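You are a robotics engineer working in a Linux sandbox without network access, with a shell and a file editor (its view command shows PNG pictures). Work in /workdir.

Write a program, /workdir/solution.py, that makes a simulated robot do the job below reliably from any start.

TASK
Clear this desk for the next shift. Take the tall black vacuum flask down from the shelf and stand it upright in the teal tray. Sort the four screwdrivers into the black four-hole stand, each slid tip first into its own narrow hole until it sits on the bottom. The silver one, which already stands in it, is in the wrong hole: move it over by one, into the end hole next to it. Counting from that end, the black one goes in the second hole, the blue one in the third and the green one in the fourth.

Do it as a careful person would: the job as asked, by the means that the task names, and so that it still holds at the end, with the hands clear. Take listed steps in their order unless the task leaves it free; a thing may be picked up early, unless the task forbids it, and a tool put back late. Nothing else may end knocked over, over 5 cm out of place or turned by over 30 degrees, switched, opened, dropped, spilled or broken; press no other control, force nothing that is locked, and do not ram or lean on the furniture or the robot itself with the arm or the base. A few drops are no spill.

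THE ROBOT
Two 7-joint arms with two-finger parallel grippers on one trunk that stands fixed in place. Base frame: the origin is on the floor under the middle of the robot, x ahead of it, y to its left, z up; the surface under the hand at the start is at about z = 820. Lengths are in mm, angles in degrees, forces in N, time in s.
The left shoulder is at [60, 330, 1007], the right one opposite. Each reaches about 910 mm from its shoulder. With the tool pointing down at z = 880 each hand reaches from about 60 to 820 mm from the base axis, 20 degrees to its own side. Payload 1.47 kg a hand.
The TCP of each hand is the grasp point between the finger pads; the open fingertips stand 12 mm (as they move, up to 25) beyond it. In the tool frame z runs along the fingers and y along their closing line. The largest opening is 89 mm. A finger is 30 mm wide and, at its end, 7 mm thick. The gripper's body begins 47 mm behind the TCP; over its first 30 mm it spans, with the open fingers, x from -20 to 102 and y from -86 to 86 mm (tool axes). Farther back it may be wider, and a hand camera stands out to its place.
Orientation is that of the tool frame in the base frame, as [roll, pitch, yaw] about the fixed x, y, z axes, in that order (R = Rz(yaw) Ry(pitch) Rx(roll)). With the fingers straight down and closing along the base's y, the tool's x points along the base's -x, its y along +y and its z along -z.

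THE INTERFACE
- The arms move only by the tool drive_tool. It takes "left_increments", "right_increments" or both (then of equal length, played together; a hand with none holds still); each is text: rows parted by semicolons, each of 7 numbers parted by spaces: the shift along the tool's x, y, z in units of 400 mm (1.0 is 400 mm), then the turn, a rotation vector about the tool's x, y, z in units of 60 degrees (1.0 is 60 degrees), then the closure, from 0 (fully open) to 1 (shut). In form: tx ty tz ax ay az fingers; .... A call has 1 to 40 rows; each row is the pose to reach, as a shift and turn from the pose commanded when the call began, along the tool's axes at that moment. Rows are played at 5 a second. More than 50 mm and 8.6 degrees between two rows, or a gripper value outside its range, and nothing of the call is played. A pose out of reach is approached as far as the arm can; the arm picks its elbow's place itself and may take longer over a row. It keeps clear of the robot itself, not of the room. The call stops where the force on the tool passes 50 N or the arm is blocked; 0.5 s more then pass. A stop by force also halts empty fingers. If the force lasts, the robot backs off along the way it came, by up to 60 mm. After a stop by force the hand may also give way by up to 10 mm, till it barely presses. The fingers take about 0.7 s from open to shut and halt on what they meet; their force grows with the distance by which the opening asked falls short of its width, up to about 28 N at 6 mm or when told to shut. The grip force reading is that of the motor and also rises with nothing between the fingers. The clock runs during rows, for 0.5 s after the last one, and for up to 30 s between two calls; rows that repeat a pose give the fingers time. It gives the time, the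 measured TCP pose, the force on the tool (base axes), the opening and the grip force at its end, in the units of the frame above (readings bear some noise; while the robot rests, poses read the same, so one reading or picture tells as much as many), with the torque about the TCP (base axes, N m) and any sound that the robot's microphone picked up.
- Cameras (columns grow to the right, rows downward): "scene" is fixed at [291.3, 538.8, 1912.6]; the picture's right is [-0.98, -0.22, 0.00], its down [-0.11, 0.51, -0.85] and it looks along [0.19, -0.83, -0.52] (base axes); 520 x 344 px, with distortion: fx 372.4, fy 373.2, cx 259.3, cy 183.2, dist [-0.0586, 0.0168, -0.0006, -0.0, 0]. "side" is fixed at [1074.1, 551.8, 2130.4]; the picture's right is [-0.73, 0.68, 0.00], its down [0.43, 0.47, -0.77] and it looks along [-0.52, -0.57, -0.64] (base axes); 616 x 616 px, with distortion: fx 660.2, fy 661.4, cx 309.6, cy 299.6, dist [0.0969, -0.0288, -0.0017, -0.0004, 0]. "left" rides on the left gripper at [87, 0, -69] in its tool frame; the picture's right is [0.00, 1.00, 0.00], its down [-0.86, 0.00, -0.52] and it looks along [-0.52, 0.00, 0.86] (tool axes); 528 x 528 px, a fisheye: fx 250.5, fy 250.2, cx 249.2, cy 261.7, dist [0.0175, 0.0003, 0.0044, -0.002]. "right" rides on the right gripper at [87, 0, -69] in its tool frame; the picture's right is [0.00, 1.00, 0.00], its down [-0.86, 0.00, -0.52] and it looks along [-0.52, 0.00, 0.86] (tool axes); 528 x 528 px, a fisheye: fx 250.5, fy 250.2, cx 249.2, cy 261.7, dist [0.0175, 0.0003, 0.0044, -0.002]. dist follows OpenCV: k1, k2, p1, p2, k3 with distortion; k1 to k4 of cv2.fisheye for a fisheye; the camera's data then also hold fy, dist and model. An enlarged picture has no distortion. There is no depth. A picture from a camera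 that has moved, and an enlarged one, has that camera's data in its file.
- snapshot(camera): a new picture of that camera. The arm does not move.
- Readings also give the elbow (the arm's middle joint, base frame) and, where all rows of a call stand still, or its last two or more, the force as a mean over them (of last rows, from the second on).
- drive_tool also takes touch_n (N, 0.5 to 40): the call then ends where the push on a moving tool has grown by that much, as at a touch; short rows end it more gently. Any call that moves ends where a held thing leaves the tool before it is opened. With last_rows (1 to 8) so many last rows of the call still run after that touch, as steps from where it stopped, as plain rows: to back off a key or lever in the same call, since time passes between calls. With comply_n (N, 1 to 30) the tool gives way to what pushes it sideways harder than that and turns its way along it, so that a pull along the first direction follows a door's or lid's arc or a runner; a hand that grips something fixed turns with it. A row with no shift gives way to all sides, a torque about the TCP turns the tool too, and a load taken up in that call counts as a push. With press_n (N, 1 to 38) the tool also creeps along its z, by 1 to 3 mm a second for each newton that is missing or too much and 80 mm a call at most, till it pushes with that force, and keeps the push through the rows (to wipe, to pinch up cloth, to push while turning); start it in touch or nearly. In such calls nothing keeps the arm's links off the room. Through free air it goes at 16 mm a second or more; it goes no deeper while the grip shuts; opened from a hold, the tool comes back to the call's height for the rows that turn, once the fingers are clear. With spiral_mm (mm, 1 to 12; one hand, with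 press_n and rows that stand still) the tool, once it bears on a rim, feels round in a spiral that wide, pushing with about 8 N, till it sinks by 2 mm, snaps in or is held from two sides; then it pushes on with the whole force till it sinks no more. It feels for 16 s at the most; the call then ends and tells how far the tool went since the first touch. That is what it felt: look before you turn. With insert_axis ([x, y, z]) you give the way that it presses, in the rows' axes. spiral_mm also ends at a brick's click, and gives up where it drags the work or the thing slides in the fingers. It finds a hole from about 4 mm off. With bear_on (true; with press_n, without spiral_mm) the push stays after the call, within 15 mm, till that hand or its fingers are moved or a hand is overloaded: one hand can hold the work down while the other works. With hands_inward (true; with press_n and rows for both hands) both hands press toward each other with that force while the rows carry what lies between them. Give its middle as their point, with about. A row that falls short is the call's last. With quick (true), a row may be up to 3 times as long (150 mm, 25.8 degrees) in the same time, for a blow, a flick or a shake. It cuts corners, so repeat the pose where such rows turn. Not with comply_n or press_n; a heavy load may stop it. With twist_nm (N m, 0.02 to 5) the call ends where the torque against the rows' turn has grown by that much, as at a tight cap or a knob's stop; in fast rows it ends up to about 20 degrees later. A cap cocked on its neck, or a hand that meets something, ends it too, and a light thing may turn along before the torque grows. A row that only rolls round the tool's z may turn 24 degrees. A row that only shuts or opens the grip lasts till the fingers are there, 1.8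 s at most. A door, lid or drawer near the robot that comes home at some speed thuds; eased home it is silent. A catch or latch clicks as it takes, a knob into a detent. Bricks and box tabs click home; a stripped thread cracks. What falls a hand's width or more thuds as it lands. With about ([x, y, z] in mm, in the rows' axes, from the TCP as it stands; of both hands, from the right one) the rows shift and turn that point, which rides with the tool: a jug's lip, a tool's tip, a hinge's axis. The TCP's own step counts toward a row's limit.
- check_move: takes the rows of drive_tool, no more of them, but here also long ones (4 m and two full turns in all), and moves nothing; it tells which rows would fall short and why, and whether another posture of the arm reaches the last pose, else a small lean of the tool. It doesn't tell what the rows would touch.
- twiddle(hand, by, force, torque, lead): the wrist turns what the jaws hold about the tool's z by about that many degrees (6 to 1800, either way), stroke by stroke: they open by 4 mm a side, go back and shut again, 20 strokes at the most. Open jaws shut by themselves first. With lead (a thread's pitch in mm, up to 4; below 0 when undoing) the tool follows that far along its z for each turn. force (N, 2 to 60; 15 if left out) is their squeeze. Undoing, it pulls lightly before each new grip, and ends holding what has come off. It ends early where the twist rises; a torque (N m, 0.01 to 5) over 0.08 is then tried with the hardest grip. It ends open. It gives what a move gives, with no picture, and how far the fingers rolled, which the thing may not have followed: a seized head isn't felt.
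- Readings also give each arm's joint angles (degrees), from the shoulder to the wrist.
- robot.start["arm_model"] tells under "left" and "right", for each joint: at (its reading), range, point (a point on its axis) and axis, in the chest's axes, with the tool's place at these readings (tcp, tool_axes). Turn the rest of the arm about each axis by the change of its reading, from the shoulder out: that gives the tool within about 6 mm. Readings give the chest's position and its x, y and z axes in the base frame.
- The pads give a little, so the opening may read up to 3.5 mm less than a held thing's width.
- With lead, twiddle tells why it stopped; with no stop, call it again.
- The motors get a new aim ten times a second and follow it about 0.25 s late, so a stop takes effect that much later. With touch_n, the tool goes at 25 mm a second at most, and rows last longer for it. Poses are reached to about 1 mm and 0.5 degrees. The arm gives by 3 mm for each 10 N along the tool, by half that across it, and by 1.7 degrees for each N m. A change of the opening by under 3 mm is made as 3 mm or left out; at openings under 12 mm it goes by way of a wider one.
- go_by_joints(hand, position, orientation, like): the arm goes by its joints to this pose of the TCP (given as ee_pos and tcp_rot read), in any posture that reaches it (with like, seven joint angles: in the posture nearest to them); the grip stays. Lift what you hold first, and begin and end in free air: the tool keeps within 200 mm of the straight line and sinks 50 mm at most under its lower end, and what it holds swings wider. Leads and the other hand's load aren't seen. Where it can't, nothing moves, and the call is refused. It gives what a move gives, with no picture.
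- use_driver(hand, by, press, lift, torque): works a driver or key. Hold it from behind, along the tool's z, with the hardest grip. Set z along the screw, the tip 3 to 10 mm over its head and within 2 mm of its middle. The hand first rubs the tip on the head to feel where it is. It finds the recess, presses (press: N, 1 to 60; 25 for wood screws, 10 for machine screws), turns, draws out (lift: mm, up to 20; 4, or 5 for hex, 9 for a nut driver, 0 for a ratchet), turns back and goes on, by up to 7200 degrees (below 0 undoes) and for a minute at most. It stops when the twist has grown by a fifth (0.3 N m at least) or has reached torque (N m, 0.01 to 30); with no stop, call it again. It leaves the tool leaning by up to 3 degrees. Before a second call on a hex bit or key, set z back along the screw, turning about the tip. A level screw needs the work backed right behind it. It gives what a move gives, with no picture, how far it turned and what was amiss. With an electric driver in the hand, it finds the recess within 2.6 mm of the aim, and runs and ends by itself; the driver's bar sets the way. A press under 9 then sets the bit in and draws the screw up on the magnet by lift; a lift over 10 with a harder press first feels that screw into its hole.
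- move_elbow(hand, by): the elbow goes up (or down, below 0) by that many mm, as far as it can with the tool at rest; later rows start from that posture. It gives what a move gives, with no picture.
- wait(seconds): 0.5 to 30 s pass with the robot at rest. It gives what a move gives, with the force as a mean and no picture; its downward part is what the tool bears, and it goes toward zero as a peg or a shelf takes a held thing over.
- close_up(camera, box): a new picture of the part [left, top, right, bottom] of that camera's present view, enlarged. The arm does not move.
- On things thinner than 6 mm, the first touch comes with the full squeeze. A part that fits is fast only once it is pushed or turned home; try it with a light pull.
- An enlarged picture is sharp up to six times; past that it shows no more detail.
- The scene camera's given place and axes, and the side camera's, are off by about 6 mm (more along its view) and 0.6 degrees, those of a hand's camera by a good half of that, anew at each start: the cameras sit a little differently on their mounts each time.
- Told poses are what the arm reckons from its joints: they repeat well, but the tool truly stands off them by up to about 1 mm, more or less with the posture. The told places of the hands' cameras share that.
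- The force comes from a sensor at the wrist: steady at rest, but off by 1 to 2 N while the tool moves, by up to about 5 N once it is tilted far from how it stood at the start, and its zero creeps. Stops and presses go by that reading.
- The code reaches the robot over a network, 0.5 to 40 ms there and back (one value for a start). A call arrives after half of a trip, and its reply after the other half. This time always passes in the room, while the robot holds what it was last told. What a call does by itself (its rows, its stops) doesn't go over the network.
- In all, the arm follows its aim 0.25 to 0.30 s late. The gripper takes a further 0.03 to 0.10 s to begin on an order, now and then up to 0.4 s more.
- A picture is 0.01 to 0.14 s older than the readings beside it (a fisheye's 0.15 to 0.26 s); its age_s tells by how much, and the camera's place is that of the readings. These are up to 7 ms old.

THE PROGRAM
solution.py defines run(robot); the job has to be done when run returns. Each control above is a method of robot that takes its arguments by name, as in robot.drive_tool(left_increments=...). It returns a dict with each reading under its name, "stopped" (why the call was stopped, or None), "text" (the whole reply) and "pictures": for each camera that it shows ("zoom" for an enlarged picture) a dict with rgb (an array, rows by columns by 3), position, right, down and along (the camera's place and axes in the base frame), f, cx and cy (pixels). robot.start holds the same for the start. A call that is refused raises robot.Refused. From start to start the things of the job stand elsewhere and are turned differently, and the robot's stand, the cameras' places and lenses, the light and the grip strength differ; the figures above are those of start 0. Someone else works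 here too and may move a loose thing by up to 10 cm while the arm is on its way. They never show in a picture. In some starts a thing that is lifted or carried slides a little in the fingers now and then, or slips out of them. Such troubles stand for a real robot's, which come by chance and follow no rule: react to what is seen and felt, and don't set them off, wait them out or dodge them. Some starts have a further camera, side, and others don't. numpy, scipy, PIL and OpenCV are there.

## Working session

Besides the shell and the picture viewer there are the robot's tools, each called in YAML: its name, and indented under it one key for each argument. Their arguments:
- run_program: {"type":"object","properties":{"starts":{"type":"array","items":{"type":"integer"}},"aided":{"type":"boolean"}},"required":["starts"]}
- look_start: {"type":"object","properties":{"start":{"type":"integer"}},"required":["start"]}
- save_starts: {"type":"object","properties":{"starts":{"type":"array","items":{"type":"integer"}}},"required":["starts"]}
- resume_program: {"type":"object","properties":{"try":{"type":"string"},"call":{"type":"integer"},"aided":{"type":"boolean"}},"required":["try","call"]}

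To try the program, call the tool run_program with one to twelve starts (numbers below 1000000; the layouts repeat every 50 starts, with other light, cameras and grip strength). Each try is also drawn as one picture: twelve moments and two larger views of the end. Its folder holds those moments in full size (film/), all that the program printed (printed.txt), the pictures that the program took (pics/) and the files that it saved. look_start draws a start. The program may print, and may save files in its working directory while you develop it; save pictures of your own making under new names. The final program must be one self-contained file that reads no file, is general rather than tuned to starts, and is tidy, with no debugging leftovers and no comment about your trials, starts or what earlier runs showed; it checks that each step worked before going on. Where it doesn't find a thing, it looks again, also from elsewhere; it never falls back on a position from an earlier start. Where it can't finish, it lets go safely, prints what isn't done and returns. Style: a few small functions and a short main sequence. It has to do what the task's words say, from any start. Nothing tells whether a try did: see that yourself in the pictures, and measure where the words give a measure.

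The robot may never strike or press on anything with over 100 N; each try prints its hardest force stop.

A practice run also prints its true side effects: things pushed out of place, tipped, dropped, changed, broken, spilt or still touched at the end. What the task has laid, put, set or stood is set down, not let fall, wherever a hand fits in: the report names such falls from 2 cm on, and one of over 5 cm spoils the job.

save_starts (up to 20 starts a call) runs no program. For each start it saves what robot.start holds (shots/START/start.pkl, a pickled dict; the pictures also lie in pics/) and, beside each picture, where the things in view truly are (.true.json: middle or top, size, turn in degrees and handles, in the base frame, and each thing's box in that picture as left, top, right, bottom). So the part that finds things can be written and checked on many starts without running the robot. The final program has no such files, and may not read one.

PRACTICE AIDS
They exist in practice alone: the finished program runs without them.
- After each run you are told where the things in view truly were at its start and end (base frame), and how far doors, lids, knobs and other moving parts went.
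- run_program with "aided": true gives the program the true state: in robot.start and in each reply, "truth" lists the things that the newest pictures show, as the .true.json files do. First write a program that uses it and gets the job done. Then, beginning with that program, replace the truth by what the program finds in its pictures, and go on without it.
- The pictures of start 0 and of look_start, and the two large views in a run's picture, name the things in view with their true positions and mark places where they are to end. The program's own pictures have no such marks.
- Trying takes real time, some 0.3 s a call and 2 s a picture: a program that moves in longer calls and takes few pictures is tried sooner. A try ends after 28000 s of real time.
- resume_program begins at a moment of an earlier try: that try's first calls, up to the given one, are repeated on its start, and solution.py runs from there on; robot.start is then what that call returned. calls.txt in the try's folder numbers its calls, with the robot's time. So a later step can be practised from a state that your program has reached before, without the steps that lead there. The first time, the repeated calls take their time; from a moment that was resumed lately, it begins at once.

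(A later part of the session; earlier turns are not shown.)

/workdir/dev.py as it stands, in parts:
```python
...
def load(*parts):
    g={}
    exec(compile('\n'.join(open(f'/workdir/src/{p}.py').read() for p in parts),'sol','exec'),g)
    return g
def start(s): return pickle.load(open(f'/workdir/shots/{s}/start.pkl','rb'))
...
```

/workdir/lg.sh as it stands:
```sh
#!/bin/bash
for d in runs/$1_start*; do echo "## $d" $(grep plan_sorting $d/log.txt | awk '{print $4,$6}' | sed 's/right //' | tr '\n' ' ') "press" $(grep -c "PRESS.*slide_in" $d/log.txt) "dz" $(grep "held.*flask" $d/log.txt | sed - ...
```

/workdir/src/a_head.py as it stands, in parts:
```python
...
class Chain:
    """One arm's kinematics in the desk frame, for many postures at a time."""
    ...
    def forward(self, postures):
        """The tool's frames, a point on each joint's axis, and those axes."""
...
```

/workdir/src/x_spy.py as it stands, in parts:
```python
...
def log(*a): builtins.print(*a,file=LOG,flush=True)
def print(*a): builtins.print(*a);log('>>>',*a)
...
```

run_program:
  starts: [15,16,17,18,19,20,21,22,24,28]

```text
start 15: the program ran to its end; ended at 284 s after 151 calls; force stops 0; side effects: none; picture: runs/019_start15/film.png
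truly, at the start (base frame, mm): vacuum flask middle [528.0, -707.0, 1416.0], turned -127.0 degrees; job tray middle [771.0, -346.0, 836.0], turned -135.0 degrees; screwdriver middle [622.0, -471.0, 890.0], turned -135.0 degrees; desk stand hole one top [640.0, -449.0, 828.0], turned -135.0 degrees; screwdriver middle [473.0, -515.0, 826.0], turned -135.0 degrees; desk stand hole two top [619.0, -470.0, 828.0], turned -135.0 degrees; screwdriver middle [437.0, -550.0, 826.0], turned -135.0 degrees; desk stand hole three top [598.0, -491.0, 828.0], turned -135.0 degrees; screwdriver middle [402.0, -586.0, 826.0], turned -135.0 degrees; desk stand hole four top [576.0, -513.0, 828.0], turned -135.0 degrees; light bar wall switch middle [398.0, -879.0, 1067.0], turned to 12.0 degrees (shut -12.0, open 12.0); solder reel middle [226.0, -1117.0, 1353.0], turned -135.0 degrees; ceramic fuse middle [64.0, -771.0, 824.0], turned -115.0 degrees; solder reel middle [226.0, -1117.0, 1379.0], turned -95.0 degrees; lithium cell middle [230.0, -930.0, 852.0], turned -135.0 degrees; contact plate middle [106.0, -884.0, 832.0], turned -135.0 degrees
truly, at the end (base frame, mm): vacuum flask middle [759.0, -358.0, 934.0], turned -116.0 degrees; job tray middle [771.0, -346.0, 836.0], turned -135.0 degrees; screwdriver middle [638.0, -448.0, 890.0], turned -139.0 degrees; desk stand hole one top [639.0, -451.0, 828.0], turned -135.0 degrees; screwdriver middle [618.0, -475.0, 890.0], turned 102.0 degrees; desk stand hole two top [617.0, -472.0, 828.0], turned -135.0 degrees; screwdriver middle [594.0, -493.0, 890.0], turned 113.0 degrees; desk stand hole three top [596.0, -493.0, 828.0], turned -135.0 degrees; screwdriver middle [576.0, -512.0, 890.0], turned 70.0 degrees; desk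 stand hole four top [575.0, -514.0, 828.0], turned -135.0 degrees; screwdriver stand middle [607.0, -482.0, 857.0], turned -135.0 degrees; hot air wand cord middle [743.0, -375.0, 1198.0]; shelf power supply power switch middle [659.0, -410.0, 1335.0], turned to 12.0 degrees (shut -12.0, open 12.0); shelf power supply output button middle [611.0, -459.0, 1378.0], slid to -0.0 (shut 0.0, open 3.0); shelf power supply voltage dial middle [645.0, -415.0, 1374.0], turned to 120.0 degrees (shut 0.0, open 240.0)
truly, parts that move: light bar wall switch turns from -12 (shut) to 12 (open) degrees: 12 at the start, 12 to 12 on the way, 12 at the end; shelf power supply output button slides from 0 (shut) to 3 (open) mm: -0 at the start, -0 to -0 on the way, -0 at the end; shelf power supply power switch turns from -12 (shut) to 12 (open) degrees: 12 at the start, 12 to 12 on the way, 12 at the end; shelf power supply voltage dial turns from 0 (shut) to 240 (open) degrees: 120 at the start, 120 to 120 on the way, 120 at the end; wide rework station iron heat dial turns from 0 (shut) to 240 (open) degrees: 0 at the start, 0 to 0 on the way, 0 at the end; stereo microscope focus knob turns from 0 (shut) to 240 (open) degrees: 0 at the start, 0 to 0 on the way, 0 at the end; stereo microscope ring light switch turns from -12 (shut) to 12 (open) degrees: -12 at the start, -12 to -12 on the way, -12 at the end; wide rework station iron switch turns from -12 (shut) to 12 (open) degrees: -12 at the start, -12 to -12 on the way, -12 at the end
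Done: the flask is in the tray, the screwdrivers are sorted.

start 16: the program ran to its end; ended at 285 s after 163 calls; force stops 0; side effects: none; picture: runs/019_start16/film.png
truly, at the start (base frame, mm): vacuum flask middle [542.0, -686.0, 1416.0], turned 25.0 degrees; job tray middle [771.0, -346.0, 836.0], turned -135.0 degrees; screwdriver middle [622.0, -471.0, 890.0], turned -135.0 degrees; desk stand hole one top [640.0, -449.0, 828.0], turned -135.0 degrees; screwdriver middle [473.0, -515.0, 826.0], turned -135.0 degrees; desk stand hole two top [619.0, -470.0, 828.0], turned -135.0 degrees; screwdriver middle [437.0, -550.0, 826.0], turned -135.0 degrees; desk stand hole three top [598.0, -491.0, 828.0], turned -135.0 degrees; screwdriver middle [402.0, -586.0, 826.0], turned -135.0 degrees; desk stand hole four top [576.0, -513.0, 828.0], turned -135.0 degrees; light bar wall switch middle [398.0, -879.0, 1067.0], turned to 12.0 degrees (shut -12.0, open 12.0); solder reel middle [226.0, -1117.0, 1353.0], turned -135.0 degrees; ceramic fuse middle [64.0, -771.0, 824.0], turned -115.0 degrees; solder reel middle [226.0, -1117.0, 1379.0], turned -95.0 degrees; lithium cell middle [230.0, -930.0, 852.0], turned -135.0 degrees; contact plate middle [106.0, -884.0, 832.0], turned -135.0 degrees
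truly, at the end (base frame, mm): vacuum flask middle [781.0, -318.0, 934.0], turned 69.0 degrees; job tray middle [771.0, -347.0, 836.0], turned -135.0 degrees; screwdriver middle [639.0, -447.0, 890.0], turned -137.0 degrees; desk stand hole one top [640.0, -449.0, 828.0], turned -135.0 degrees; screwdriver middle [618.0, -473.0, 890.0], turned 131.0 degrees; desk stand hole two top [618.0, -471.0, 828.0], turned -135.0 degrees; screwdriver middle [597.0, -494.0, 890.0], turned 130.0 degrees; desk stand hole three top [597.0, -492.0, 828.0], turned -135.0 degrees; screwdriver middle [576.0, -515.0, 889.0], turned 58.0 degrees; desk stand hole four top [576.0, -513.0, 828.0], turned -135.0 degrees; screwdriver stand middle [608.0, -481.0, 857.0], turned -135.0 degrees; hot air wand cord middle [743.0, -375.0, 1198.0]; shelf power supply power switch middle [659.0, -410.0, 1335.0], turned to 12.0 degrees (shut -12.0, open 12.0); shelf power supply output button middle [611.0, -459.0, 1378.0], slid to -0.0 (shut 0.0, open 3.0); shelf power supply voltage dial middle [645.0, -415.0, 1374.0], turned to 120.0 degrees (shut 0.0, open 240.0)
truly, parts that move: light bar wall switch turns from -12 (shut) to 12 (open) degrees: 12 at the start, 12 to 12 on the way, 12 at the end; shelf power supply output button slides from 0 (shut) to 3 (open) mm: -0 at the start, -0 to -0 on the way, -0 at the end; shelf power supply power switch turns from -12 (shut) to 12 (open) degrees: 12 at the start, 12 to 12 on the way, 12 at the end; shelf power supply voltage dial turns from 0 (shut) to 240 (open) degrees: 120 at the start, 120 to 120 on the way, 120 at the end; wide rework station iron heat dial turns from 0 (shut) to 240 (open) degrees: 0 at the start, 0 to 0 on the way, 0 at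 the end; stereo microscope focus knob turns from 0 (shut) to 240 (open) degrees: 0 at the start, 0 to 0 on the way, 0 at the end; stereo microscope ring light switch turns from -12 (shut) to 12 (open) degrees: -12 at the start, -12 to -12 on the way, -12 at the end; wide rework station iron switch turns from -12 (shut) to 12 (open) degrees: -12 at the start, -12 to -12 on the way, -12 at the end
Trouble: the right arm has no room for its next move.
Done: the flask is in the tray, the screwdrivers are sorted.

start 17: the program ran to its end; ended at 272 s after 152 calls; force stops 0; side effects: none; picture: runs/019_start17/film.png
truly, at the start (base frame, mm): vacuum flask middle [530.0, -689.0, 1416.0], turned 65.0 degrees; job tray middle [771.0, -346.0, 836.0], turned -135.0 degrees; screwdriver middle [622.0, -471.0, 890.0], turned -135.0 degrees; desk stand hole one top [640.0, -449.0, 828.0], turned -135.0 degrees; screwdriver middle [473.0, -515.0, 826.0], turned -135.0 degrees; desk stand hole two top [619.0, -470.0, 828.0], turned -135.0 degrees; screwdriver middle [437.0, -550.0, 826.0], turned -135.0 degrees; desk stand hole three top [598.0, -491.0, 828.0], turned -135.0 degrees; screwdriver middle [402.0, -586.0, 826.0], turned -135.0 degrees; desk stand hole four top [576.0, -513.0, 828.0], turned -135.0 degrees; solder reel middle [226.0, -1117.0, 1353.0], turned -135.0 degrees; ceramic fuse middle [64.0, -771.0, 824.0], turned -115.0 degrees; solder reel middle [226.0, -1117.0, 1379.0], turned -95.0 degrees; lithium cell middle [230.0, -930.0, 852.0], turned -135.0 degrees; contact plate middle [106.0, -884.0, 832.0], turned -135.0 degrees
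truly, at the end (base frame, mm): vacuum flask middle [775.0, -313.0, 934.0], turned 64.0 degrees; job tray middle [771.0, -347.0, 836.0], turned -135.0 degrees; screwdriver middle [642.0, -450.0, 890.0], turned -139.0 degrees; desk stand hole one top [640.0, -450.0, 828.0], turned -135.0 degrees; screwdriver middle [616.0, -472.0, 890.0], turned 131.0 degrees; desk stand hole two top [618.0, -471.0, 828.0], turned -135.0 degrees; screwdriver middle [596.0, -493.0, 890.0], turned 161.0 degrees; desk stand hole three top [597.0, -492.0, 828.0], turned -135.0 degrees; screwdriver middle [575.0, -511.0, 890.0], turned 5.0 degrees; desk stand hole four top [576.0, -513.0, 828.0], turned -135.0 degrees; screwdriver stand middle [608.0, -482.0, 857.0], turned -135.0 degrees; hot air wand cord middle [742.0, -375.0, 1198.0]; shelf power supply power switch middle [659.0, -410.0, 1335.0], turned to 12.0 degrees (shut -12.0, open 12.0); shelf power supply output button middle [611.0, -459.0, 1378.0], slid to -0.0 (shut 0.0, open 3.0); shelf power supply voltage dial middle [645.0, -415.0, 1374.0], turned to 120.0 degrees (shut 0.0, open 240.0)
truly, parts that move: shelf power supply output button slides from 0 (shut) to 3 (open) mm: -0 at the start, -0 to -0 on the way, -0 at the end; shelf power supply power switch turns from -12 (shut) to 12 (open) degrees: 12 at the start, 12 to 12 on the way, 12 at the end; shelf power supply voltage dial turns from 0 (shut) to 240 (open) degrees: 120 at the start, 120 to 120 on the way, 120 at the end; wide rework station iron heat dial turns from 0 (shut) to 240 (open) degrees: 0 at the start, 0 to 0 on the way, 0 at the end; light bar wall switch turns from -12 (shut) to 12 (open) degrees: 12 at the start, 12 to 12 on the way, 12 at the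 end; stereo microscope focus knob turns from 0 (shut) to 240 (open) degrees: 0 at the start, 0 to 0 on the way, 0 at the end; stereo microscope ring light switch turns from -12 (shut) to 12 (open) degrees: -12 at the start, -12 to -12 on the way, -12 at the end; wide rework station iron switch turns from -12 (shut) to 12 (open) degrees: -12 at the start, -12 to -12 on the way, -12 at the end
Done: the flask is in the tray, the screwdrivers are sorted.

start 18: the program ran to its end; ended at 271 s after 151 calls; force stops 0; side effects: none; picture: runs/019_start18/film.png
truly, at the start (base frame, mm): vacuum flask middle [479.0, -755.0, 1416.0], turned -124.0 degrees; job tray middle [771.0, -346.0, 836.0], turned -135.0 degrees; screwdriver middle [622.0, -471.0, 890.0], turned -135.0 degrees; desk stand hole one top [640.0, -449.0, 828.0], turned -135.0 degrees; screwdriver middle [473.0, -515.0, 826.0], turned -135.0 degrees; desk stand hole two top [619.0, -470.0, 828.0], turned -135.0 degrees; screwdriver middle [437.0, -550.0, 826.0], turned -135.0 degrees; desk stand hole three top [598.0, -491.0, 828.0], turned -135.0 degrees; screwdriver middle [402.0, -586.0, 826.0], turned -135.0 degrees; desk stand hole four top [576.0, -513.0, 828.0], turned -135.0 degrees; light bar wall switch middle [398.0, -879.0, 1067.0], turned to 12.0 degrees (shut -12.0, open 12.0); solder reel middle [226.0, -1117.0, 1353.0], turned -135.0 degrees; ceramic fuse middle [64.0, -771.0, 824.0], turned -115.0 degrees; solder reel middle [226.0, -1117.0, 1379.0], turned -95.0 degrees; lithium cell middle [230.0, -930.0, 852.0], turned -135.0 degrees; contact plate middle [106.0, -884.0, 832.0], turned -135.0 degrees
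truly, at the end (base frame, mm): vacuum flask middle [760.0, -357.0, 934.0], turned -117.0 degrees; job tray middle [771.0, -346.0, 836.0], turned -135.0 degrees; screwdriver middle [638.0, -447.0, 890.0], turned -138.0 degrees; desk stand hole one top [639.0, -450.0, 828.0], turned -136.0 degrees; screwdriver middle [617.0, -468.0, 890.0], turned 129.0 degrees; desk stand hole two top [617.0, -471.0, 828.0], turned -136.0 degrees; screwdriver middle [599.0, -491.0, 890.0], turned 130.0 degrees; desk stand hole three top [596.0, -492.0, 828.0], turned -136.0 degrees; screwdriver middle [573.0, -512.0, 890.0], turned 5.0 degrees; desk stand hole four top [574.0, -512.0, 828.0], turned -136.0 degrees; screwdriver stand middle [606.0, -481.0, 857.0], turned -136.0 degrees; hot air wand cord middle [742.0, -375.0, 1198.0]; shelf power supply power switch middle [659.0, -410.0, 1335.0], turned to 12.0 degrees (shut -12.0, open 12.0); shelf power supply output button middle [611.0, -459.0, 1378.0], slid to -0.0 (shut 0.0, open 3.0); shelf power supply voltage dial middle [645.0, -415.0, 1374.0], turned to 120.0 degrees (shut 0.0, open 240.0)
truly, parts that move: light bar wall switch turns from -12 (shut) to 12 (open) degrees: 12 at the start, 12 to 12 on the way, 12 at the end; shelf power supply output button slides from 0 (shut) to 3 (open) mm: -0 at the start, -0 to -0 on the way, -0 at the end; shelf power supply power switch turns from -12 (shut) to 12 (open) degrees: 12 at the start, 12 to 12 on the way, 12 at the end; shelf power supply voltage dial turns from 0 (shut) to 240 (open) degrees: 120 at the start, 120 to 120 on the way, 120 at the end; wide rework station iron heat dial turns from 0 (shut) to 240 (open) degrees: 0 at the start, 0 to 0 on the way, 0 at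 the end; stereo microscope focus knob turns from 0 (shut) to 240 (open) degrees: 0 at the start, 0 to 0 on the way, 0 at the end; stereo microscope ring light switch turns from -12 (shut) to 12 (open) degrees: -12 at the start, -12 to -12 on the way, -12 at the end; wide rework station iron switch turns from -12 (shut) to 12 (open) degrees: -12 at the start, -12 to -12 on the way, -12 at the end
Done: the flask is in the tray, the screwdrivers are sorted.

start 19: the program ran to its end; ended at 298 s after 173 calls; force stops 0; side effects: none; picture: runs/019_start19/film.png
truly, at the start (base frame, mm): vacuum flask middle [546.0, -686.0, 1416.0], turned -96.0 degrees; job tray middle [771.0, -346.0, 836.0], turned -135.0 degrees; screwdriver middle [622.0, -471.0, 890.0], turned -135.0 degrees; desk stand hole one top [640.0, -449.0, 828.0], turned -135.0 degrees; screwdriver middle [473.0, -515.0, 826.0], turned -135.0 degrees; desk stand hole two top [619.0, -470.0, 828.0], turned -135.0 degrees; screwdriver middle [437.0, -550.0, 826.0], turned -135.0 degrees; desk stand hole three top [598.0, -491.0, 828.0], turned -135.0 degrees; screwdriver middle [402.0, -586.0, 826.0], turned -135.0 degrees; desk stand hole four top [576.0, -513.0, 828.0], turned -135.0 degrees; solder reel middle [226.0, -1117.0, 1353.0], turned -135.0 degrees; ceramic fuse middle [64.0, -771.0, 824.0], turned -115.0 degrees; solder reel middle [226.0, -1117.0, 1379.0], turned -95.0 degrees; lithium cell middle [230.0, -930.0, 852.0], turned -135.0 degrees; contact plate middle [106.0, -884.0, 832.0], turned -135.0 degrees
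truly, at the end (base frame, mm): vacuum flask middle [764.0, -360.0, 934.0], turned -117.0 degrees; job tray middle [771.0, -346.0, 836.0], turned -135.0 degrees; screwdriver middle [641.0, -448.0, 890.0], turned -137.0 degrees; desk stand hole one top [640.0, -449.0, 828.0], turned -135.0 degrees; screwdriver middle [619.0, -468.0, 890.0], turned 131.0 degrees; desk stand hole two top [619.0, -470.0, 828.0], turned -135.0 degrees; screwdriver middle [595.0, -492.0, 890.0], turned 131.0 degrees; desk stand hole three top [598.0, -491.0, 828.0], turned -135.0 degrees; screwdriver middle [577.0, -510.0, 890.0], turned 71.0 degrees; desk stand hole four top [576.0, -513.0, 828.0], turned -135.0 degrees; screwdriver stand middle [608.0, -481.0, 857.0], turned -135.0 degrees; hot air wand cord middle [743.0, -375.0, 1198.0]; shelf power supply power switch middle [659.0, -410.0, 1335.0], turned to 12.0 degrees (shut -12.0, open 12.0); shelf power supply voltage dial middle [645.0, -415.0, 1374.0], turned to 120.0 degrees (shut 0.0, open 240.0)
truly, parts that move: shelf power supply power switch turns from -12 (shut) to 12 (open) degrees: 12 at the start, 12 to 12 on the way, 12 at the end; shelf power supply voltage dial turns from 0 (shut) to 240 (open) degrees: 120 at the start, 120 to 120 on the way, 120 at the end; wide rework station iron heat dial turns from 0 (shut) to 240 (open) degrees: 0 at the start, 0 to 0 on the way, 0 at the end; shelf power supply output button slides from 0 (shut) to 3 (open) mm: -0 at the start, -0 to -0 on the way, -0 at the end; light bar wall switch turns from -12 (shut) to 12 (open) degrees: 12 at the start, 12 to 12 on the way, 12 at the end; wide rework station iron switch turns from -12 (shut) to 12 (open) degrees: -12 at the start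, -12 to -12 on the way, -12 at the end; stereo microscope focus knob turns from 0 (shut) to 240 (open) degrees: 0 at the start, 0 to 0 on the way, 0 at the end; stereo microscope ring light switch turns from -12 (shut) to 12 (open) degrees: -12 at the start, -12 to -12 on the way, -12 at the end
Done: the flask is in the tray, the screwdrivers are sorted.

start 20: the program ran to its end; ended at 270 s after 147 calls; force stops 0; side effects: none; picture: runs/019_start20/film.png
truly, at the start (base frame, mm): vacuum flask middle [468.0, -750.0, 1416.0], turned -123.0 degrees; job tray middle [771.0, -346.0, 836.0], turned -135.0 degrees; screwdriver middle [622.0, -471.0, 890.0], turned -135.0 degrees; desk stand hole one top [640.0, -449.0, 828.0], turned -135.0 degrees; screwdriver middle [473.0, -515.0, 826.0], turned -135.0 degrees; desk stand hole two top [619.0, -470.0, 828.0], turned -135.0 degrees; screwdriver middle [437.0, -550.0, 826.0], turned -135.0 degrees; desk stand hole three top [598.0, -491.0, 828.0], turned -135.0 degrees; screwdriver middle [402.0, -586.0, 826.0], turned -135.0 degrees; desk stand hole four top [576.0, -513.0, 828.0], turned -135.0 degrees; solder reel middle [226.0, -1117.0, 1353.0], turned -135.0 degrees; ceramic fuse middle [64.0, -771.0, 824.0], turned -115.0 degrees; solder reel middle [226.0, -1117.0, 1379.0], turned -95.0 degrees; lithium cell middle [230.0, -930.0, 852.0], turned -135.0 degrees; contact plate middle [106.0, -884.0, 832.0], turned -135.0 degrees
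truly, at the end (base frame, mm): vacuum flask middle [768.0, -363.0, 934.0], turned -116.0 degrees; job tray middle [771.0, -346.0, 836.0], turned -135.0 degrees; screwdriver middle [641.0, -448.0, 890.0], turned -140.0 degrees; desk stand hole one top [641.0, -449.0, 828.0], turned -135.0 degrees; screwdriver middle [619.0, -473.0, 890.0], turned 131.0 degrees; desk stand hole two top [619.0, -471.0, 828.0], turned -135.0 degrees; screwdriver middle [599.0, -492.0, 890.0], turned 65.0 degrees; desk stand hole three top [598.0, -492.0, 828.0], turned -135.0 degrees; screwdriver middle [574.0, -512.0, 890.0], turned 42.0 degrees; desk stand hole four top [577.0, -513.0, 828.0], turned -135.0 degrees; screwdriver stand middle [609.0, -481.0, 857.0], turned -135.0 degrees; hot air wand cord middle [742.0, -375.0, 1198.0]; shelf power supply power switch middle [659.0, -410.0, 1335.0], turned to 12.0 degrees (shut -12.0, open 12.0); shelf power supply voltage dial middle [645.0, -415.0, 1374.0], turned to 120.0 degrees (shut 0.0, open 240.0)
truly, parts that move: shelf power supply power switch turns from -12 (shut) to 12 (open) degrees: 12 at the start, 12 to 12 on the way, 12 at the end; shelf power supply voltage dial turns from 0 (shut) to 240 (open) degrees: 120 at the start, 120 to 120 on the way, 120 at the end; wide rework station iron heat dial turns from 0 (shut) to 240 (open) degrees: 0 at the start, 0 to 0 on the way, 0 at the end; shelf power supply output button slides from 0 (shut) to 3 (open) mm: -0 at the start, -0 to -0 on the way, -0 at the end; stereo microscope focus knob turns from 0 (shut) to 240 (open) degrees: 0 at the start, 0 to 0 on the way, 0 at the end; stereo microscope ring light switch turns from -12 (shut) to 12 (open) degrees: -12 at the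 start, -12 to -12 on the way, -12 at the end; wide rework station iron switch turns from -12 (shut) to 12 (open) degrees: -12 at the start, -12 to -12 on the way, -12 at the end
Done: the flask is in the tray, the screwdrivers are sorted.

start 21: the program ran to its end; ended at 298 s after 177 calls; force stops 0; side effects: none; picture: runs/019_start21/film.png
truly, at the start (base frame, mm): vacuum flask middle [573.0, -650.0, 1416.0], turned 5.0 degrees; job tray middle [771.0, -346.0, 836.0], turned -135.0 degrees; screwdriver middle [622.0, -471.0, 890.0], turned -135.0 degrees; desk stand hole one top [640.0, -449.0, 828.0], turned -135.0 degrees; screwdriver middle [473.0, -515.0, 826.0], turned -135.0 degrees; desk stand hole two top [619.0, -470.0, 828.0], turned -135.0 degrees; screwdriver middle [437.0, -550.0, 826.0], turned -135.0 degrees; desk stand hole three top [598.0, -491.0, 828.0], turned -135.0 degrees; screwdriver middle [402.0, -586.0, 826.0], turned -135.0 degrees; desk stand hole four top [576.0, -513.0, 828.0], turned -135.0 degrees; solder reel middle [226.0, -1117.0, 1353.0], turned -135.0 degrees; ceramic fuse middle [64.0, -771.0, 824.0], turned -115.0 degrees; solder reel middle [226.0, -1117.0, 1379.0], turned -95.0 degrees; lithium cell middle [230.0, -930.0, 852.0], turned -135.0 degrees; contact plate middle [106.0, -884.0, 832.0], turned -135.0 degrees
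truly, at the end (base frame, mm): vacuum flask middle [779.0, -314.0, 934.0], turned 67.0 degrees; job tray middle [771.0, -347.0, 836.0], turned -135.0 degrees; screwdriver middle [643.0, -448.0, 890.0], turned -137.0 degrees; desk stand hole one top [641.0, -448.0, 828.0], turned -135.0 degrees; screwdriver middle [619.0, -472.0, 890.0], turned 132.0 degrees; desk stand hole two top [619.0, -469.0, 828.0], turned -135.0 degrees; screwdriver middle [601.0, -490.0, 890.0], turned 130.0 degrees; desk stand hole three top [598.0, -491.0, 828.0], turned -135.0 degrees; screwdriver middle [577.0, -515.0, 890.0], turned 70.0 degrees; desk stand hole four top [577.0, -512.0, 828.0], turned -135.0 degrees; screwdriver stand middle [609.0, -480.0, 857.0], turned -135.0 degrees; hot air wand cord middle [742.0, -375.0, 1198.0]; shelf power supply power switch middle [659.0, -410.0, 1335.0], turned to 12.0 degrees (shut -12.0, open 12.0); shelf power supply output button middle [611.0, -459.0, 1378.0], slid to -0.0 (shut 0.0, open 3.0); shelf power supply voltage dial middle [645.0, -415.0, 1374.0], turned to 120.0 degrees (shut 0.0, open 240.0)
truly, parts that move: shelf power supply output button slides from 0 (shut) to 3 (open) mm: -0 at the start, -0 to -0 on the way, -0 at the end; shelf power supply power switch turns from -12 (shut) to 12 (open) degrees: 12 at the start, 12 to 12 on the way, 12 at the end; shelf power supply voltage dial turns from 0 (shut) to 240 (open) degrees: 120 at the start, 120 to 120 on the way, 120 at the end; wide rework station iron heat dial turns from 0 (shut) to 240 (open) degrees: 0 at the start, 0 to 0 on the way, 0 at the end; light bar wall switch turns from -12 (shut) to 12 (open) degrees: 12 at the start, 12 to 12 on the way, 12 at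 the end; stereo microscope focus knob turns from 0 (shut) to 240 (open) degrees: 0 at the start, 0 to 0 on the way, 0 at the end; stereo microscope ring light switch turns from -12 (shut) to 12 (open) degrees: -12 at the start, -12 to -12 on the way, -12 at the end; wide rework station iron switch turns from -12 (shut) to 12 (open) degrees: -12 at the start, -12 to -12 on the way, -12 at the end
Done: the flask is in the tray, the screwdrivers are sorted.

start 22: the program ran to its end; ended at 266 s after 151 calls; force stops 0; side effects: none; picture: runs/019_start22/film.png
truly, at the start (base frame, mm): vacuum flask middle [532.0, -683.0, 1416.0], turned -117.0 degrees; job tray middle [771.0, -346.0, 836.0], turned -135.0 degrees; screwdriver middle [622.0, -471.0, 890.0], turned -135.0 degrees; desk stand hole one top [640.0, -449.0, 828.0], turned -135.0 degrees; screwdriver middle [473.0, -515.0, 826.0], turned -135.0 degrees; desk stand hole two top [619.0, -470.0, 828.0], turned -135.0 degrees; screwdriver middle [437.0, -550.0, 826.0], turned -135.0 degrees; desk stand hole three top [598.0, -491.0, 828.0], turned -135.0 degrees; screwdriver middle [402.0, -586.0, 826.0], turned -135.0 degrees; desk stand hole four top [576.0, -513.0, 828.0], turned -135.0 degrees; solder reel middle [226.0, -1117.0, 1353.0], turned -135.0 degrees; ceramic fuse middle [64.0, -771.0, 824.0], turned -115.0 degrees; solder reel middle [226.0, -1117.0, 1379.0], turned -95.0 degrees; lithium cell middle [230.0, -930.0, 852.0], turned -135.0 degrees; contact plate middle [106.0, -884.0, 832.0], turned -135.0 degrees
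truly, at the end (base frame, mm): vacuum flask middle [757.0, -358.0, 934.0], turned -114.0 degrees; job tray middle [771.0, -346.0, 836.0], turned -135.0 degrees; screwdriver middle [641.0, -448.0, 890.0], turned -136.0 degrees; desk stand hole one top [640.0, -449.0, 828.0], turned -135.0 degrees; screwdriver middle [622.0, -470.0, 890.0], turned 131.0 degrees; desk stand hole two top [619.0, -470.0, 828.0], turned -135.0 degrees; screwdriver middle [600.0, -491.0, 890.0], turned 131.0 degrees; desk stand hole three top [598.0, -491.0, 828.0], turned -135.0 degrees; screwdriver middle [577.0, -510.0, 890.0], turned 5.0 degrees; desk stand hole four top [576.0, -513.0, 828.0], turned -135.0 degrees; screwdriver stand middle [608.0, -481.0, 857.0], turned -135.0 degrees; hot air wand cord middle [742.0, -375.0, 1198.0]; shelf power supply power switch middle [659.0, -410.0, 1335.0], turned to 12.0 degrees (shut -12.0, open 12.0); shelf power supply voltage dial middle [645.0, -415.0, 1374.0], turned to 120.0 degrees (shut 0.0, open 240.0)
truly, parts that move: shelf power supply power switch turns from -12 (shut) to 12 (open) degrees: 12 at the start, 12 to 12 on the way, 12 at the end; shelf power supply voltage dial turns from 0 (shut) to 240 (open) degrees: 120 at the start, 120 to 120 on the way, 120 at the end; wide rework station iron heat dial turns from 0 (shut) to 240 (open) degrees: 0 at the start, 0 to 0 on the way, 0 at the end; shelf power supply output button slides from 0 (shut) to 3 (open) mm: -0 at the start, -0 to -0 on the way, -0 at the end; light bar wall switch turns from -12 (shut) to 12 (open) degrees: 12 at the start, 12 to 12 on the way, 12 at the end; stereo microscope focus knob turns from 0 (shut) to 240 (open) degrees: 0 at the start, 0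 to 0 on the way, 0 at the end; stereo microscope ring light switch turns from -12 (shut) to 12 (open) degrees: -12 at the start, -12 to -12 on the way, -12 at the end; wide rework station iron switch turns from -12 (shut) to 12 (open) degrees: -12 at the start, -12 to -12 on the way, -12 at the end
Done: the flask is in the tray, the screwdrivers are sorted.

start 24: the program ran to its end; ended at 262 s after 150 calls; force stops 0; side effects: none; picture: runs/019_start24/film.png
truly, at the start (base frame, mm): vacuum flask middle [416.0, -660.0, 1416.0], turned -124.0 degrees; job tray middle [665.0, -311.0, 836.0], turned -135.0 degrees; screwdriver middle [516.0, -435.0, 890.0], turned -135.0 degrees; desk stand hole one top [534.0, -414.0, 828.0], turned -135.0 degrees; screwdriver middle [366.0, -480.0, 826.0], turned -135.0 degrees; desk stand hole two top [513.0, -435.0, 828.0], turned -135.0 degrees; screwdriver middle [331.0, -515.0, 826.0], turned -135.0 degrees; desk stand hole three top [491.0, -456.0, 828.0], turned -135.0 degrees; screwdriver middle [296.0, -550.0, 826.0], turned -135.0 degrees; desk stand hole four top [470.0, -477.0, 828.0], turned -135.0 degrees; light bar wall switch middle [292.0, -844.0, 1067.0], turned to 12.0 degrees (shut -12.0, open 12.0); solder reel middle [120.0, -1082.0, 1353.0], turned -135.0 degrees; solder reel middle [120.0, -1082.0, 1379.0], turned -95.0 degrees; lithium cell middle [124.0, -894.0, 852.0], turned -135.0 degrees; solder reel middle [74.0, -1128.0, 1353.0], turned -125.0 degrees
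truly, at the end (base frame, mm): vacuum flask middle [652.0, -323.0, 934.0], turned -114.0 degrees; job tray middle [665.0, -311.0, 836.0], turned -135.0 degrees; screwdriver middle [537.0, -414.0, 890.0], turned -138.0 degrees; desk stand hole one top [534.0, -414.0, 828.0], turned -135.0 degrees; screwdriver middle [510.0, -435.0, 890.0], turned 130.0 degrees; desk stand hole two top [513.0, -435.0, 828.0], turned -135.0 degrees; screwdriver middle [491.0, -459.0, 890.0], turned 128.0 degrees; desk stand hole three top [491.0, -456.0, 828.0], turned -135.0 degrees; screwdriver middle [470.0, -475.0, 890.0], turned 61.0 degrees; desk stand hole four top [470.0, -477.0, 828.0], turned -135.0 degrees; screwdriver stand middle [502.0, -445.0, 857.0], turned -135.0 degrees; hot air wand cord middle [637.0, -340.0, 1198.0]; shelf power supply power switch middle [553.0, -374.0, 1335.0], turned to 12.0 degrees (shut -12.0, open 12.0); shelf power supply output button middle [505.0, -423.0, 1378.0], slid to -0.0 (shut 0.0, open 3.0); shelf power supply voltage dial middle [539.0, -379.0, 1374.0], turned to 120.0 degrees (shut 0.0, open 240.0)
truly, parts that move: light bar wall switch turns from -12 (shut) to 12 (open) degrees: 12 at the start, 12 to 12 on the way, 12 at the end; shelf power supply output button slides from 0 (shut) to 3 (open) mm: -0 at the start, -0 to -0 on the way, -0 at the end; shelf power supply power switch turns from -12 (shut) to 12 (open) degrees: 12 at the start, 12 to 12 on the way, 12 at the end; shelf power supply voltage dial turns from 0 (shut) to 240 (open) degrees: 120 at the start, 120 to 120 on the way, 120 at the end; wide rework station iron heat dial turns from 0 (shut) to 240 (open) degrees: 0 at the start, 0 to 0 on the way, 0 at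 the end; stereo microscope focus knob turns from 0 (shut) to 240 (open) degrees: 0 at the start, 0 to 0 on the way, 0 at the end; stereo microscope ring light switch turns from -12 (shut) to 12 (open) degrees: -12 at the start, -12 to -12 on the way, -12 at the end; wide rework station iron switch turns from -12 (shut) to 12 (open) degrees: -12 at the start, -12 to -12 on the way, -12 at the end
Done: the flask is in the tray, the screwdrivers are sorted.

start 28: the program ran to its end; ended at 392 s after 230 calls; force stops 0; side effects: none; picture: runs/019_start28/film.png
truly, at the start (base frame, mm): vacuum flask middle [816.0, -209.0, 1416.0], turned 69.0 degrees; job tray middle [740.0, 350.0, 836.0], turned -90.0 degrees; screwdriver middle [722.0, 157.0, 890.0], turned -90.0 degrees; desk stand hole one top [720.0, 185.0, 828.0], turned -90.0 degrees; screwdriver middle [648.0, 20.0, 826.0], turned -90.0 degrees; desk stand hole two top [720.0, 155.0, 828.0], turned -90.0 degrees; screwdriver middle [648.0, -30.0, 826.0], turned -90.0 degrees; desk stand hole three top [720.0, 125.0, 828.0], turned -90.0 degrees; screwdriver middle [648.0, -80.0, 826.0], turned -90.0 degrees; desk stand hole four top [720.0, 95.0, 828.0], turned -90.0 degrees; shelf power supply power switch middle [706.0, 226.0, 1335.0], turned to 12.0 degrees (shut -12.0, open 12.0); hot air wand cord middle [740.0, 310.0, 1198.0]; shelf power supply voltage dial middle [700.0, 213.0, 1374.0], turned to 120.0 degrees (shut 0.0, open 240.0); shelf power supply output button middle [707.0, 158.0, 1378.0], slid to -0.0 (shut 0.0, open 3.0)
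truly, at the end (base frame, mm): vacuum flask middle [725.0, 375.0, 934.0], turned 113.0 degrees; job tray middle [740.0, 350.0, 836.0], turned -90.0 degrees; screwdriver middle [722.0, 183.0, 890.0], turned -92.0 degrees; desk stand hole one top [720.0, 185.0, 828.0], turned -90.0 degrees; screwdriver middle [722.0, 153.0, 890.0], turned 176.0 degrees; desk stand hole two top [720.0, 155.0, 828.0], turned -90.0 degrees; screwdriver middle [722.0, 127.0, 890.0], turned 174.0 degrees; desk stand hole three top [720.0, 125.0, 828.0], turned -90.0 degrees; screwdriver middle [718.0, 93.0, 890.0], turned 116.0 degrees; desk stand hole four top [720.0, 95.0, 828.0], turned -90.0 degrees; screwdriver stand middle [720.0, 140.0, 857.0], turned -90.0 degrees; hot air wand cord middle [740.0, 310.0, 1198.0]; shelf power supply power switch middle [706.0, 226.0, 1335.0], turned to 12.0 degrees (shut -12.0, open 12.0); shelf power supply voltage dial middle [700.0, 213.0, 1374.0], turned to 120.0 degrees (shut 0.0, open 240.0); shelf power supply output button middle [707.0, 158.0, 1378.0], slid to -0.0 (shut 0.0, open 3.0)
truly, parts that move: shelf power supply power switch turns from -12 (shut) to 12 (open) degrees: 12 at the start, 12 to 12 on the way, 12 at the end; shelf power supply voltage dial turns from 0 (shut) to 240 (open) degrees: 120 at the start, 120 to 120 on the way, 120 at the end; shelf power supply output button slides from 0 (shut) to 3 (open) mm: -0 at the start, -0 to -0 on the way, -0 at the end; light bar wall switch turns from -12 (shut) to 12 (open) degrees: 12 at the start, 12 to 12 on the way, 12 at the end; tool top drawer slides from 0 (shut) to 380 (open) mm: 0 at the start, 0 to 0 on the way, 0 at the end; stereo microscope focus knob turns from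 0 (shut) to 240 (open) degrees: 0 at the start, 0 to 0 on the way, 0 at the end; stereo microscope ring light switch turns from -12 (shut) to 12 (open) degrees: -12 at the start, -12 to -12 on the way, -12 at the end; wide rework station iron heat dial turns from 0 (shut) to 240 (open) degrees: 0 at the start, 0 to 0 on the way, 0 at the end
Done: the flask is in the tray, the screwdrivers are sorted.
```

```bash
cd /workdir; sed -i 's/CHANGE|>>> \[^D\]|REFUSED|END|/CHANGE|>>> [^D]|REFUSED|/' lg.sh; ./lg.sh 019; grep -h OFF runs/019*/log.txt | wc -l;  grep -c go_by runs/019*/calls.txt | tr '\n' ' '; grep -h OFF runs/019*/log.txt | sed -E 's/ +/ /g; s/\.//g;s/travel.hop_to//' | awk '{l=$0; gsub(/[][]/," "); print $NF-$(NF-1), l}' | sort -n | head -24 | cut -c1-190
```

```text
## runs/019_start15 85 85 85 85 press 3 dz
## runs/019_start16 85 85 85 75 press 1 dz
 NOROOM 157 release [-116. 74.2 81.3 132.1 50.9 23.4 -137.1]
 row [ 101. -170. 932.] miss 0.0 step 0 room -9#2 trunk 216#0 apart 221 lim 38#6 [-116. 74. 81. 132. 51. 24. -137.]
 row [ 101. -170. 932.] miss 0.0 step 0 room -9#2 trunk 216#0 apart 221 lim 38#6 [-116. 74. 81. 132. 51. 24. -137.]
>>> Trouble: the right arm has no room for its next move.
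## runs/019_start17 85 85 85 20 press 1 dz
## runs/019_start18 85 85 85 20 press 3 dz
## runs/019_start19 85 85 85 85 press 0 dz
## runs/019_start20 85 85 20 85 press 4 dz
## runs/019_start21 85 85 85 85 press 0 dz
## runs/019_start22 85 85 85 20 press 0 dz
## runs/019_start24 85 85 85 75 press 1 dz
## runs/019_start28 75 85 85 85 press 0 dz
31
runs/019_start15/calls.txt:64 runs/019_start16/calls.txt:62 runs/019_start17/calls.txt:67 runs/019_start18/calls.txt:63 runs/019_start19/calls.txt:72 runs/019_start20/calls.txt:59 runs/019_start21/calls.txt:76 runs/019_start22/calls.txt:67 runs/019_start24/calls.txt:65 runs/019_start28/calls.txt:110 -120  OFF 27 move_flask/locate_flask/look_at/ [-105 -89 39 121 45 43 9] [-77 -66 42 123 -15 33 50] slack [ 39 -81]
-89  OFF 19 move_flask/locate_flask/look_at/ [-118 -68 13 117 -93 -68 132] [ -91 -61 16 115 -116 -45 142] slack [ 51 -38]
-71  OFF 26 move_flask/locate_flask/look_at/ [-108 -71 40 127 58 33 -4] [-91 -60 37 131 26 20 17] slack [ 48 -23]
-7  OFF 11 move_flask/locate_flask/look_at/ [ 17 -63 -16 145 -56 39 50] [ -7 -60 -4 149 -26 25 28] slack [67 60]
-7  OFF 11 move_flask/locate_flask/look_at/ [ 19 -65 -18 143 -56 40 45] [ -5 -61 -7 146 -24 26 23] slack [72 65]
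-7  OFF 11 move_flask/locate_flask/look_at/ [ 23 -65 -19 144 -59 41 49] [ 1 -61 -10 147 -34 28 32] slack [70 63]
-7  OFF 12 move_flask/locate_flask/look_at/ [ 15 -61 -14 147 -56 37 53] [ -8 -59 -1 150 -26 24 31] slack [64 57]
-6  OFF 12 move_flask/locate_flask/look_at/ [ 16 -65 -15 144 -52 38 44] [ -5 -62 -6 148 -25 26 24] slack [69 63]
-6  OFF 12 move_flask/locate_flask/look_at/ [ 22 -63 -19 145 -60 40 52] [ 0 -59 -8 148 -36 26 36] slack [69 63]
-6  OFF 45 move_flask/locate_flask/look_at/ [ 23 -65 -19 144 -60 42 50] [ 1 -60 -10 146 -34 28 32] slack [71 65]
0  OFF 116 survey/look_at/travel/rest/hop_to [ 41 -3 -5 141 3 -18 -37] [ 30 -3 6 141 1 -18 -35] slack [76 76]
0  OFF 129 sort_driver/ [ 11 -0 -10 120 -8 -60 -59] [ -5 -0 6 120 -8 -60 -58] slack [66 66]
0  OFF 27 move_flask/ [ 55 -67 -36 93 -85 64 22] [ 41 -57 -44 93 -67 50 19] slack [23 23]
0  OFF 66 survey/look_at/ [ 67 -39 -61 137 51 -13 -71] [ 66 -39 -62 139 38 -13 -59] slack [62 62]
0  OFF 92 survey/look_at/ [ -31 -2 -2 131 115 32 -115] [ -21 -2 -12 131 115 31 -114] slack [43 43]
1  OFF 38 move_flask/locate_flask/look_at/ [ 27 -74 -26 136 -59 43 32] [ 7 -67 -22 139 -33 29 15] slack [79 80]
2  OFF 13 move_flask/locate_flask/look_at/ [ 22 -73 -24 134 -54 40 27] [ 2 -66 -20 137 -25 28 7] slack [82 84]
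3  OFF 12 move_flask/locate_flask/look_at/ [ 23 -75 -24 135 -56 43 29] [ 1 -67 -20 138 -26 28 8] slack [78 81]
4  OFF 14 move_flask/locate_flask/look_at/ [ 31 -88 -39 122 -58 40 2] [ -14 -17 -66 93 -107 -65 94] slack [52 56]
6  OFF 18 move_flask/locate_flask/look_at/ [-116 -62 14 120 -92 -65 124] [ 20 -40 -2 120 94 -61 -102] slack [57 63]
11  OFF 46 move_flask/locate_flask/look_at/ [ 29 -77 -35 132 -75 31 32] [ 20 -71 -36 133 -65 22 27] slack [75 86]
12  OFF 13 move_flask/locate_flask/look_at/ [ 20 -79 -30 136 -64 30 27] [ -44 -38 -22 115 -112 -48 104] slack [70 82]
15  OFF 13 move_flask/locate_flask/look_at/ [ 25 -84 -37 130 -59 34 11] [ -31 -27 -41 105 -112 -56 98] slack [60 75]
17  OFF 16 move_flask/locate_flask/look_at/ [ 80 -64 -53 116 -62 18 13] [ 67 -51 -50 121 -18 6 -18] slack [ 99 116]
```

```bash
cd /workdir; cat > t13.py <<'E'
from t7 import *
import re
st=start(0);ch=Chain(st,'right',np.eye(4));print(ch.low,ch.high)
for f in sorted(glob.glob('runs/019*/log.txt')):
    for l in open(f):
        if ' OFF ' in l and 'rest' not in l:
            a,b=[np.array(x.split(),float) for x in re.findall(r'\[([^\]]*)\]',l)[:2]]
            T,P,A=ch.forward(np.array([a,b]))
            print(a.astype(int),'elbow',P[0,3].round(),P[1,3].round(),'wrist',P[0,4].round(),'sw',np.linalg.norm(P[0,4]-P[0,1]).round(),'tcp',T[0,:3,3].round(),np.linalg.norm(T[0,:3,3]-T[1,:3,3]).round())
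E
python t13.py | sed -E 's/ +/ /g;s/\.//g'
```

```text
[-175 -116 -175 -3 -175 -95 -175] [175 118 175 181 175 178 175]
[ 17 -63 -16 145 -56 39 50] elbow [-163 -414 1185] [-166 -306 1199] wrist [ 167 -388 1301] sw 3180 tcp [ 420 -417 1258] 50
[ 24 -83 -34 133 -64 34 20] elbow [-189 -473 1086] [ -47 -277 1280] wrist [ 69 -544 1314] sw 3740 tcp [ 312 -594 1384] 80
[-116 -62 14 120 -92 -65 124] elbow [ 174 -125 1190] [ -78 -383 1265] wrist [ 140 -380 1428] sw 4310 tcp [ 366 -497 1384] 90
[-108 -71 40 127 58 33 -4] elbow [ 174 -90 1141] [ 96 -98 1190] wrist [ 303 -359 1326] sw 4010 tcp [ 392 -599 1358] 20
[-105 -89 39 121 45 43 9] elbow [ 168 -56 1053] [ 38 -77 1162] wrist [ 341 -221 1310] sw 4270 tcp [ 448 -446 1380] 110
[ 19 -65 -18 143 -56 40 45] elbow [-166 -425 1176] [-171 -316 1195] wrist [ 158 -401 1311] sw 3270 tcp [ 412 -430 1278] 60
[ 27 -86 -37 128 -62 36 12] elbow [-183 -490 1069] [ -47 -320 1285] wrist [ 52 -584 1312] sw 3970 tcp [ 292 -642 1389] 90
[ 27 -74 -26 136 -59 43 32] elbow [-169 -473 1133] [-186 -380 1166] wrist [ 119 -470 1334] sw 3600 tcp [ 376 -496 1339] 60
[ 31 -89 -37 125 -62 40 7] elbow [-174 -508 1054] [ -55 -349 1281] wrist [ 45 -605 1311] sw 4100 tcp [ 284 -661 1389] 70
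[ 16 -65 -15 144 -52 38 44] elbow [-171 -411 1177] [-174 -315 1191] wrist [ 153 -389 1310] sw 3220 tcp [ 409 -414 1281] 120
[ 25 -84 -37 130 -59 34 11] elbow [-187 -480 1080] [ -41 -309 1286] wrist [ 61 -572 1311] sw 3880 tcp [ 304 -625 1383] 40
[ -31 -2 -2 131 115 32 -115] elbow [ 95 -353 1302] [ 95 -355 1302] wrist [ 360 -525 1146] sw 3830 tcp [ 570 -590 1011] 40
[ 11 0 -10 120 -8 -60 -59] elbow [ 113 -329 1300] [ 113 -329 1300] wrist [ 448 -323 1196] sw 4310 tcp [ 622 -285 1383] 00
[ 23 -75 -24 135 -56 43 29] elbow [-181 -456 1129] [-190 -353 1167] wrist [ 98 -469 1343] sw 3650 tcp [ 353 -506 1358] 50
[ 29 -90 -37 124 -59 42 4] elbow [-181 -500 1049] [ -62 -356 1277] wrist [ 26 -610 1310] sw 4140 tcp [ 265 -675 1385] 20
[ 55 -67 -36 93 -85 64 22] elbow [ -60 -555 1161] [ -86 -505 1198] wrist [ 138 -627 1442] sw 5320 tcp [ 368 -744 1461] 110
[ 22 -63 -19 145 -60 40 52] elbow [-155 -435 1184] [-164 -338 1203] wrist [ 176 -393 1296] sw 3180 tcp [ 429 -413 1250] 40
[ 28 -82 -35 132 -67 33 22] elbow [-177 -490 1091] [ -47 -286 1282] wrist [ 87 -549 1315] sw 3790 tcp [ 332 -587 1387] 50
[ 29 -77 -35 132 -75 31 32] elbow [-167 -490 1115] [-177 -449 1143] wrist [ 114 -536 1321] sw 3790 tcp [ 362 -570 1387] 40
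[ 22 -73 -24 134 -54 40 27] elbow [-179 -450 1139] [-187 -357 1171] wrist [ 103 -468 1348] sw 3700 tcp [ 358 -502 1369] 40
[ 31 -88 -39 122 -58 40 2] elbow [-173 -509 1058] [ -15 -361 1294] wrist [ 42 -623 1312] sw 4230 tcp [ 281 -684 1387] 40
[ 15 -61 -14 147 -56 37 53] elbow [-160 -402 1194] [-162 -300 1203] wrist [ 177 -375 1288] sw 3080 tcp [ 429 -404 1239] 40
[ 20 -79 -30 136 -64 30 27] elbow [-193 -450 1108] [ -56 -246 1268] wrist [ 80 -507 1321] sw 3600 tcp [ 326 -549 1391] 40
[-118 -68 13 117 -93 -68 132] elbow [ 189 -113 1164] [ 79 -99 1193] wrist [ 161 -329 1440] sw 4440 tcp [ 383 -451 1390] 80
[ 23 -65 -19 144 -60 42 50] elbow [-158 -441 1176] [-168 -343 1198] wrist [ 166 -397 1304] sw 3220 tcp [ 420 -419 1263] 60
[ 30 -85 -37 129 -66 36 16] elbow [-174 -502 1074] [ -54 -319 1282] wrist [ 74 -578 1311] sw 3920 tcp [ 317 -624 1384] 50
[ 23 -65 -19 144 -59 41 49] elbow [-158 -441 1176] [-171 -343 1194] wrist [ 166 -397 1304] sw 3220 tcp [ 420 -415 1265] 70
[ 29 -85 -35 131 -65 36 17] elbow [-177 -496 1076] [ -62 -305 1277] wrist [ 73 -560 1313] sw 3830 tcp [ 318 -601 1386] 100
[ 67 -39 -61 137 51 -13 -71] elbow [ 38 -500 1251] [ 35 -500 1250] wrist [ 363 -384 1186] sw 3560 tcp [ 610 -402 1111] 50
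[ 80 -64 -53 116 -62 18 13] elbow [ 58 -583 1164] [ 16 -536 1218] wrist [ 355 -471 1314] sw 4480 tcp [ 567 -342 1386] 30
```

```bash
cd /workdir; cat > t14.py <<'E'
from t7 import *
import re
st=start(0);ch=Chain(st,'right',np.eye(4))
Q=[]
for f in sorted(glob.glob('runs/01[789]*/pics.pkl')):
    Q+=[p[3]['right_joint angles'] for p in pickle.load(open(f,'rb')) if p[1]=='right']
Q=np.array(Q);R=[]
for f in sorted(glob.glob('runs/019*/log.txt')):
    for l in open(f):
        if ' OFF ' in l and 'rest' not in l: R.append(np.array(re.findall(r'\[([^\]]*)\]',l)[0].split(),float))
R=np.array(R);np.savez('v/q.npz',Q=Q,R=R)
print(len(Q),np.quantile(Q,[0,.02,.5,.98,1],axis=0))
import cv2
im=np.full((500,1500,3),255,np.uint8)
for S,c in ((Q,(0,150,0)),(R,(0,0,255))):
    T,P,A=ch.forward(S);e=P[:,3]
    for q,p in zip(S,e):
        cv2.circle(im,(int(250+q[0]*1.4),int(250-q[1]*2)),3,c,1);cv2.circle(im,(int(750+p[0]*.7),int(250-(p[1]+330)*.7)),3,c,1);cv2.circle(im,(int(1250+q[5]*1.4),int(450-q[3]*2.5)),3,c,1)
cv2.imwrite('v/m.png',im)
E
python t14.py
```

```text
609 [[-152.4  -94.6 -132.3   55.3 -153.5  -77.5 -165.5]
 [-134.6  -82.3  -90.7   63.3 -123.2  -70.3 -155.6]
 [  13.   -28.2  -11.   132.     2.1   42.2  -72.8]
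 [ 112.2   54.3  136.2  161.   144.1  136.   120.8]
 [ 141.8   81.2  149.6  168.1  165.5  158.7  138.2]]
```

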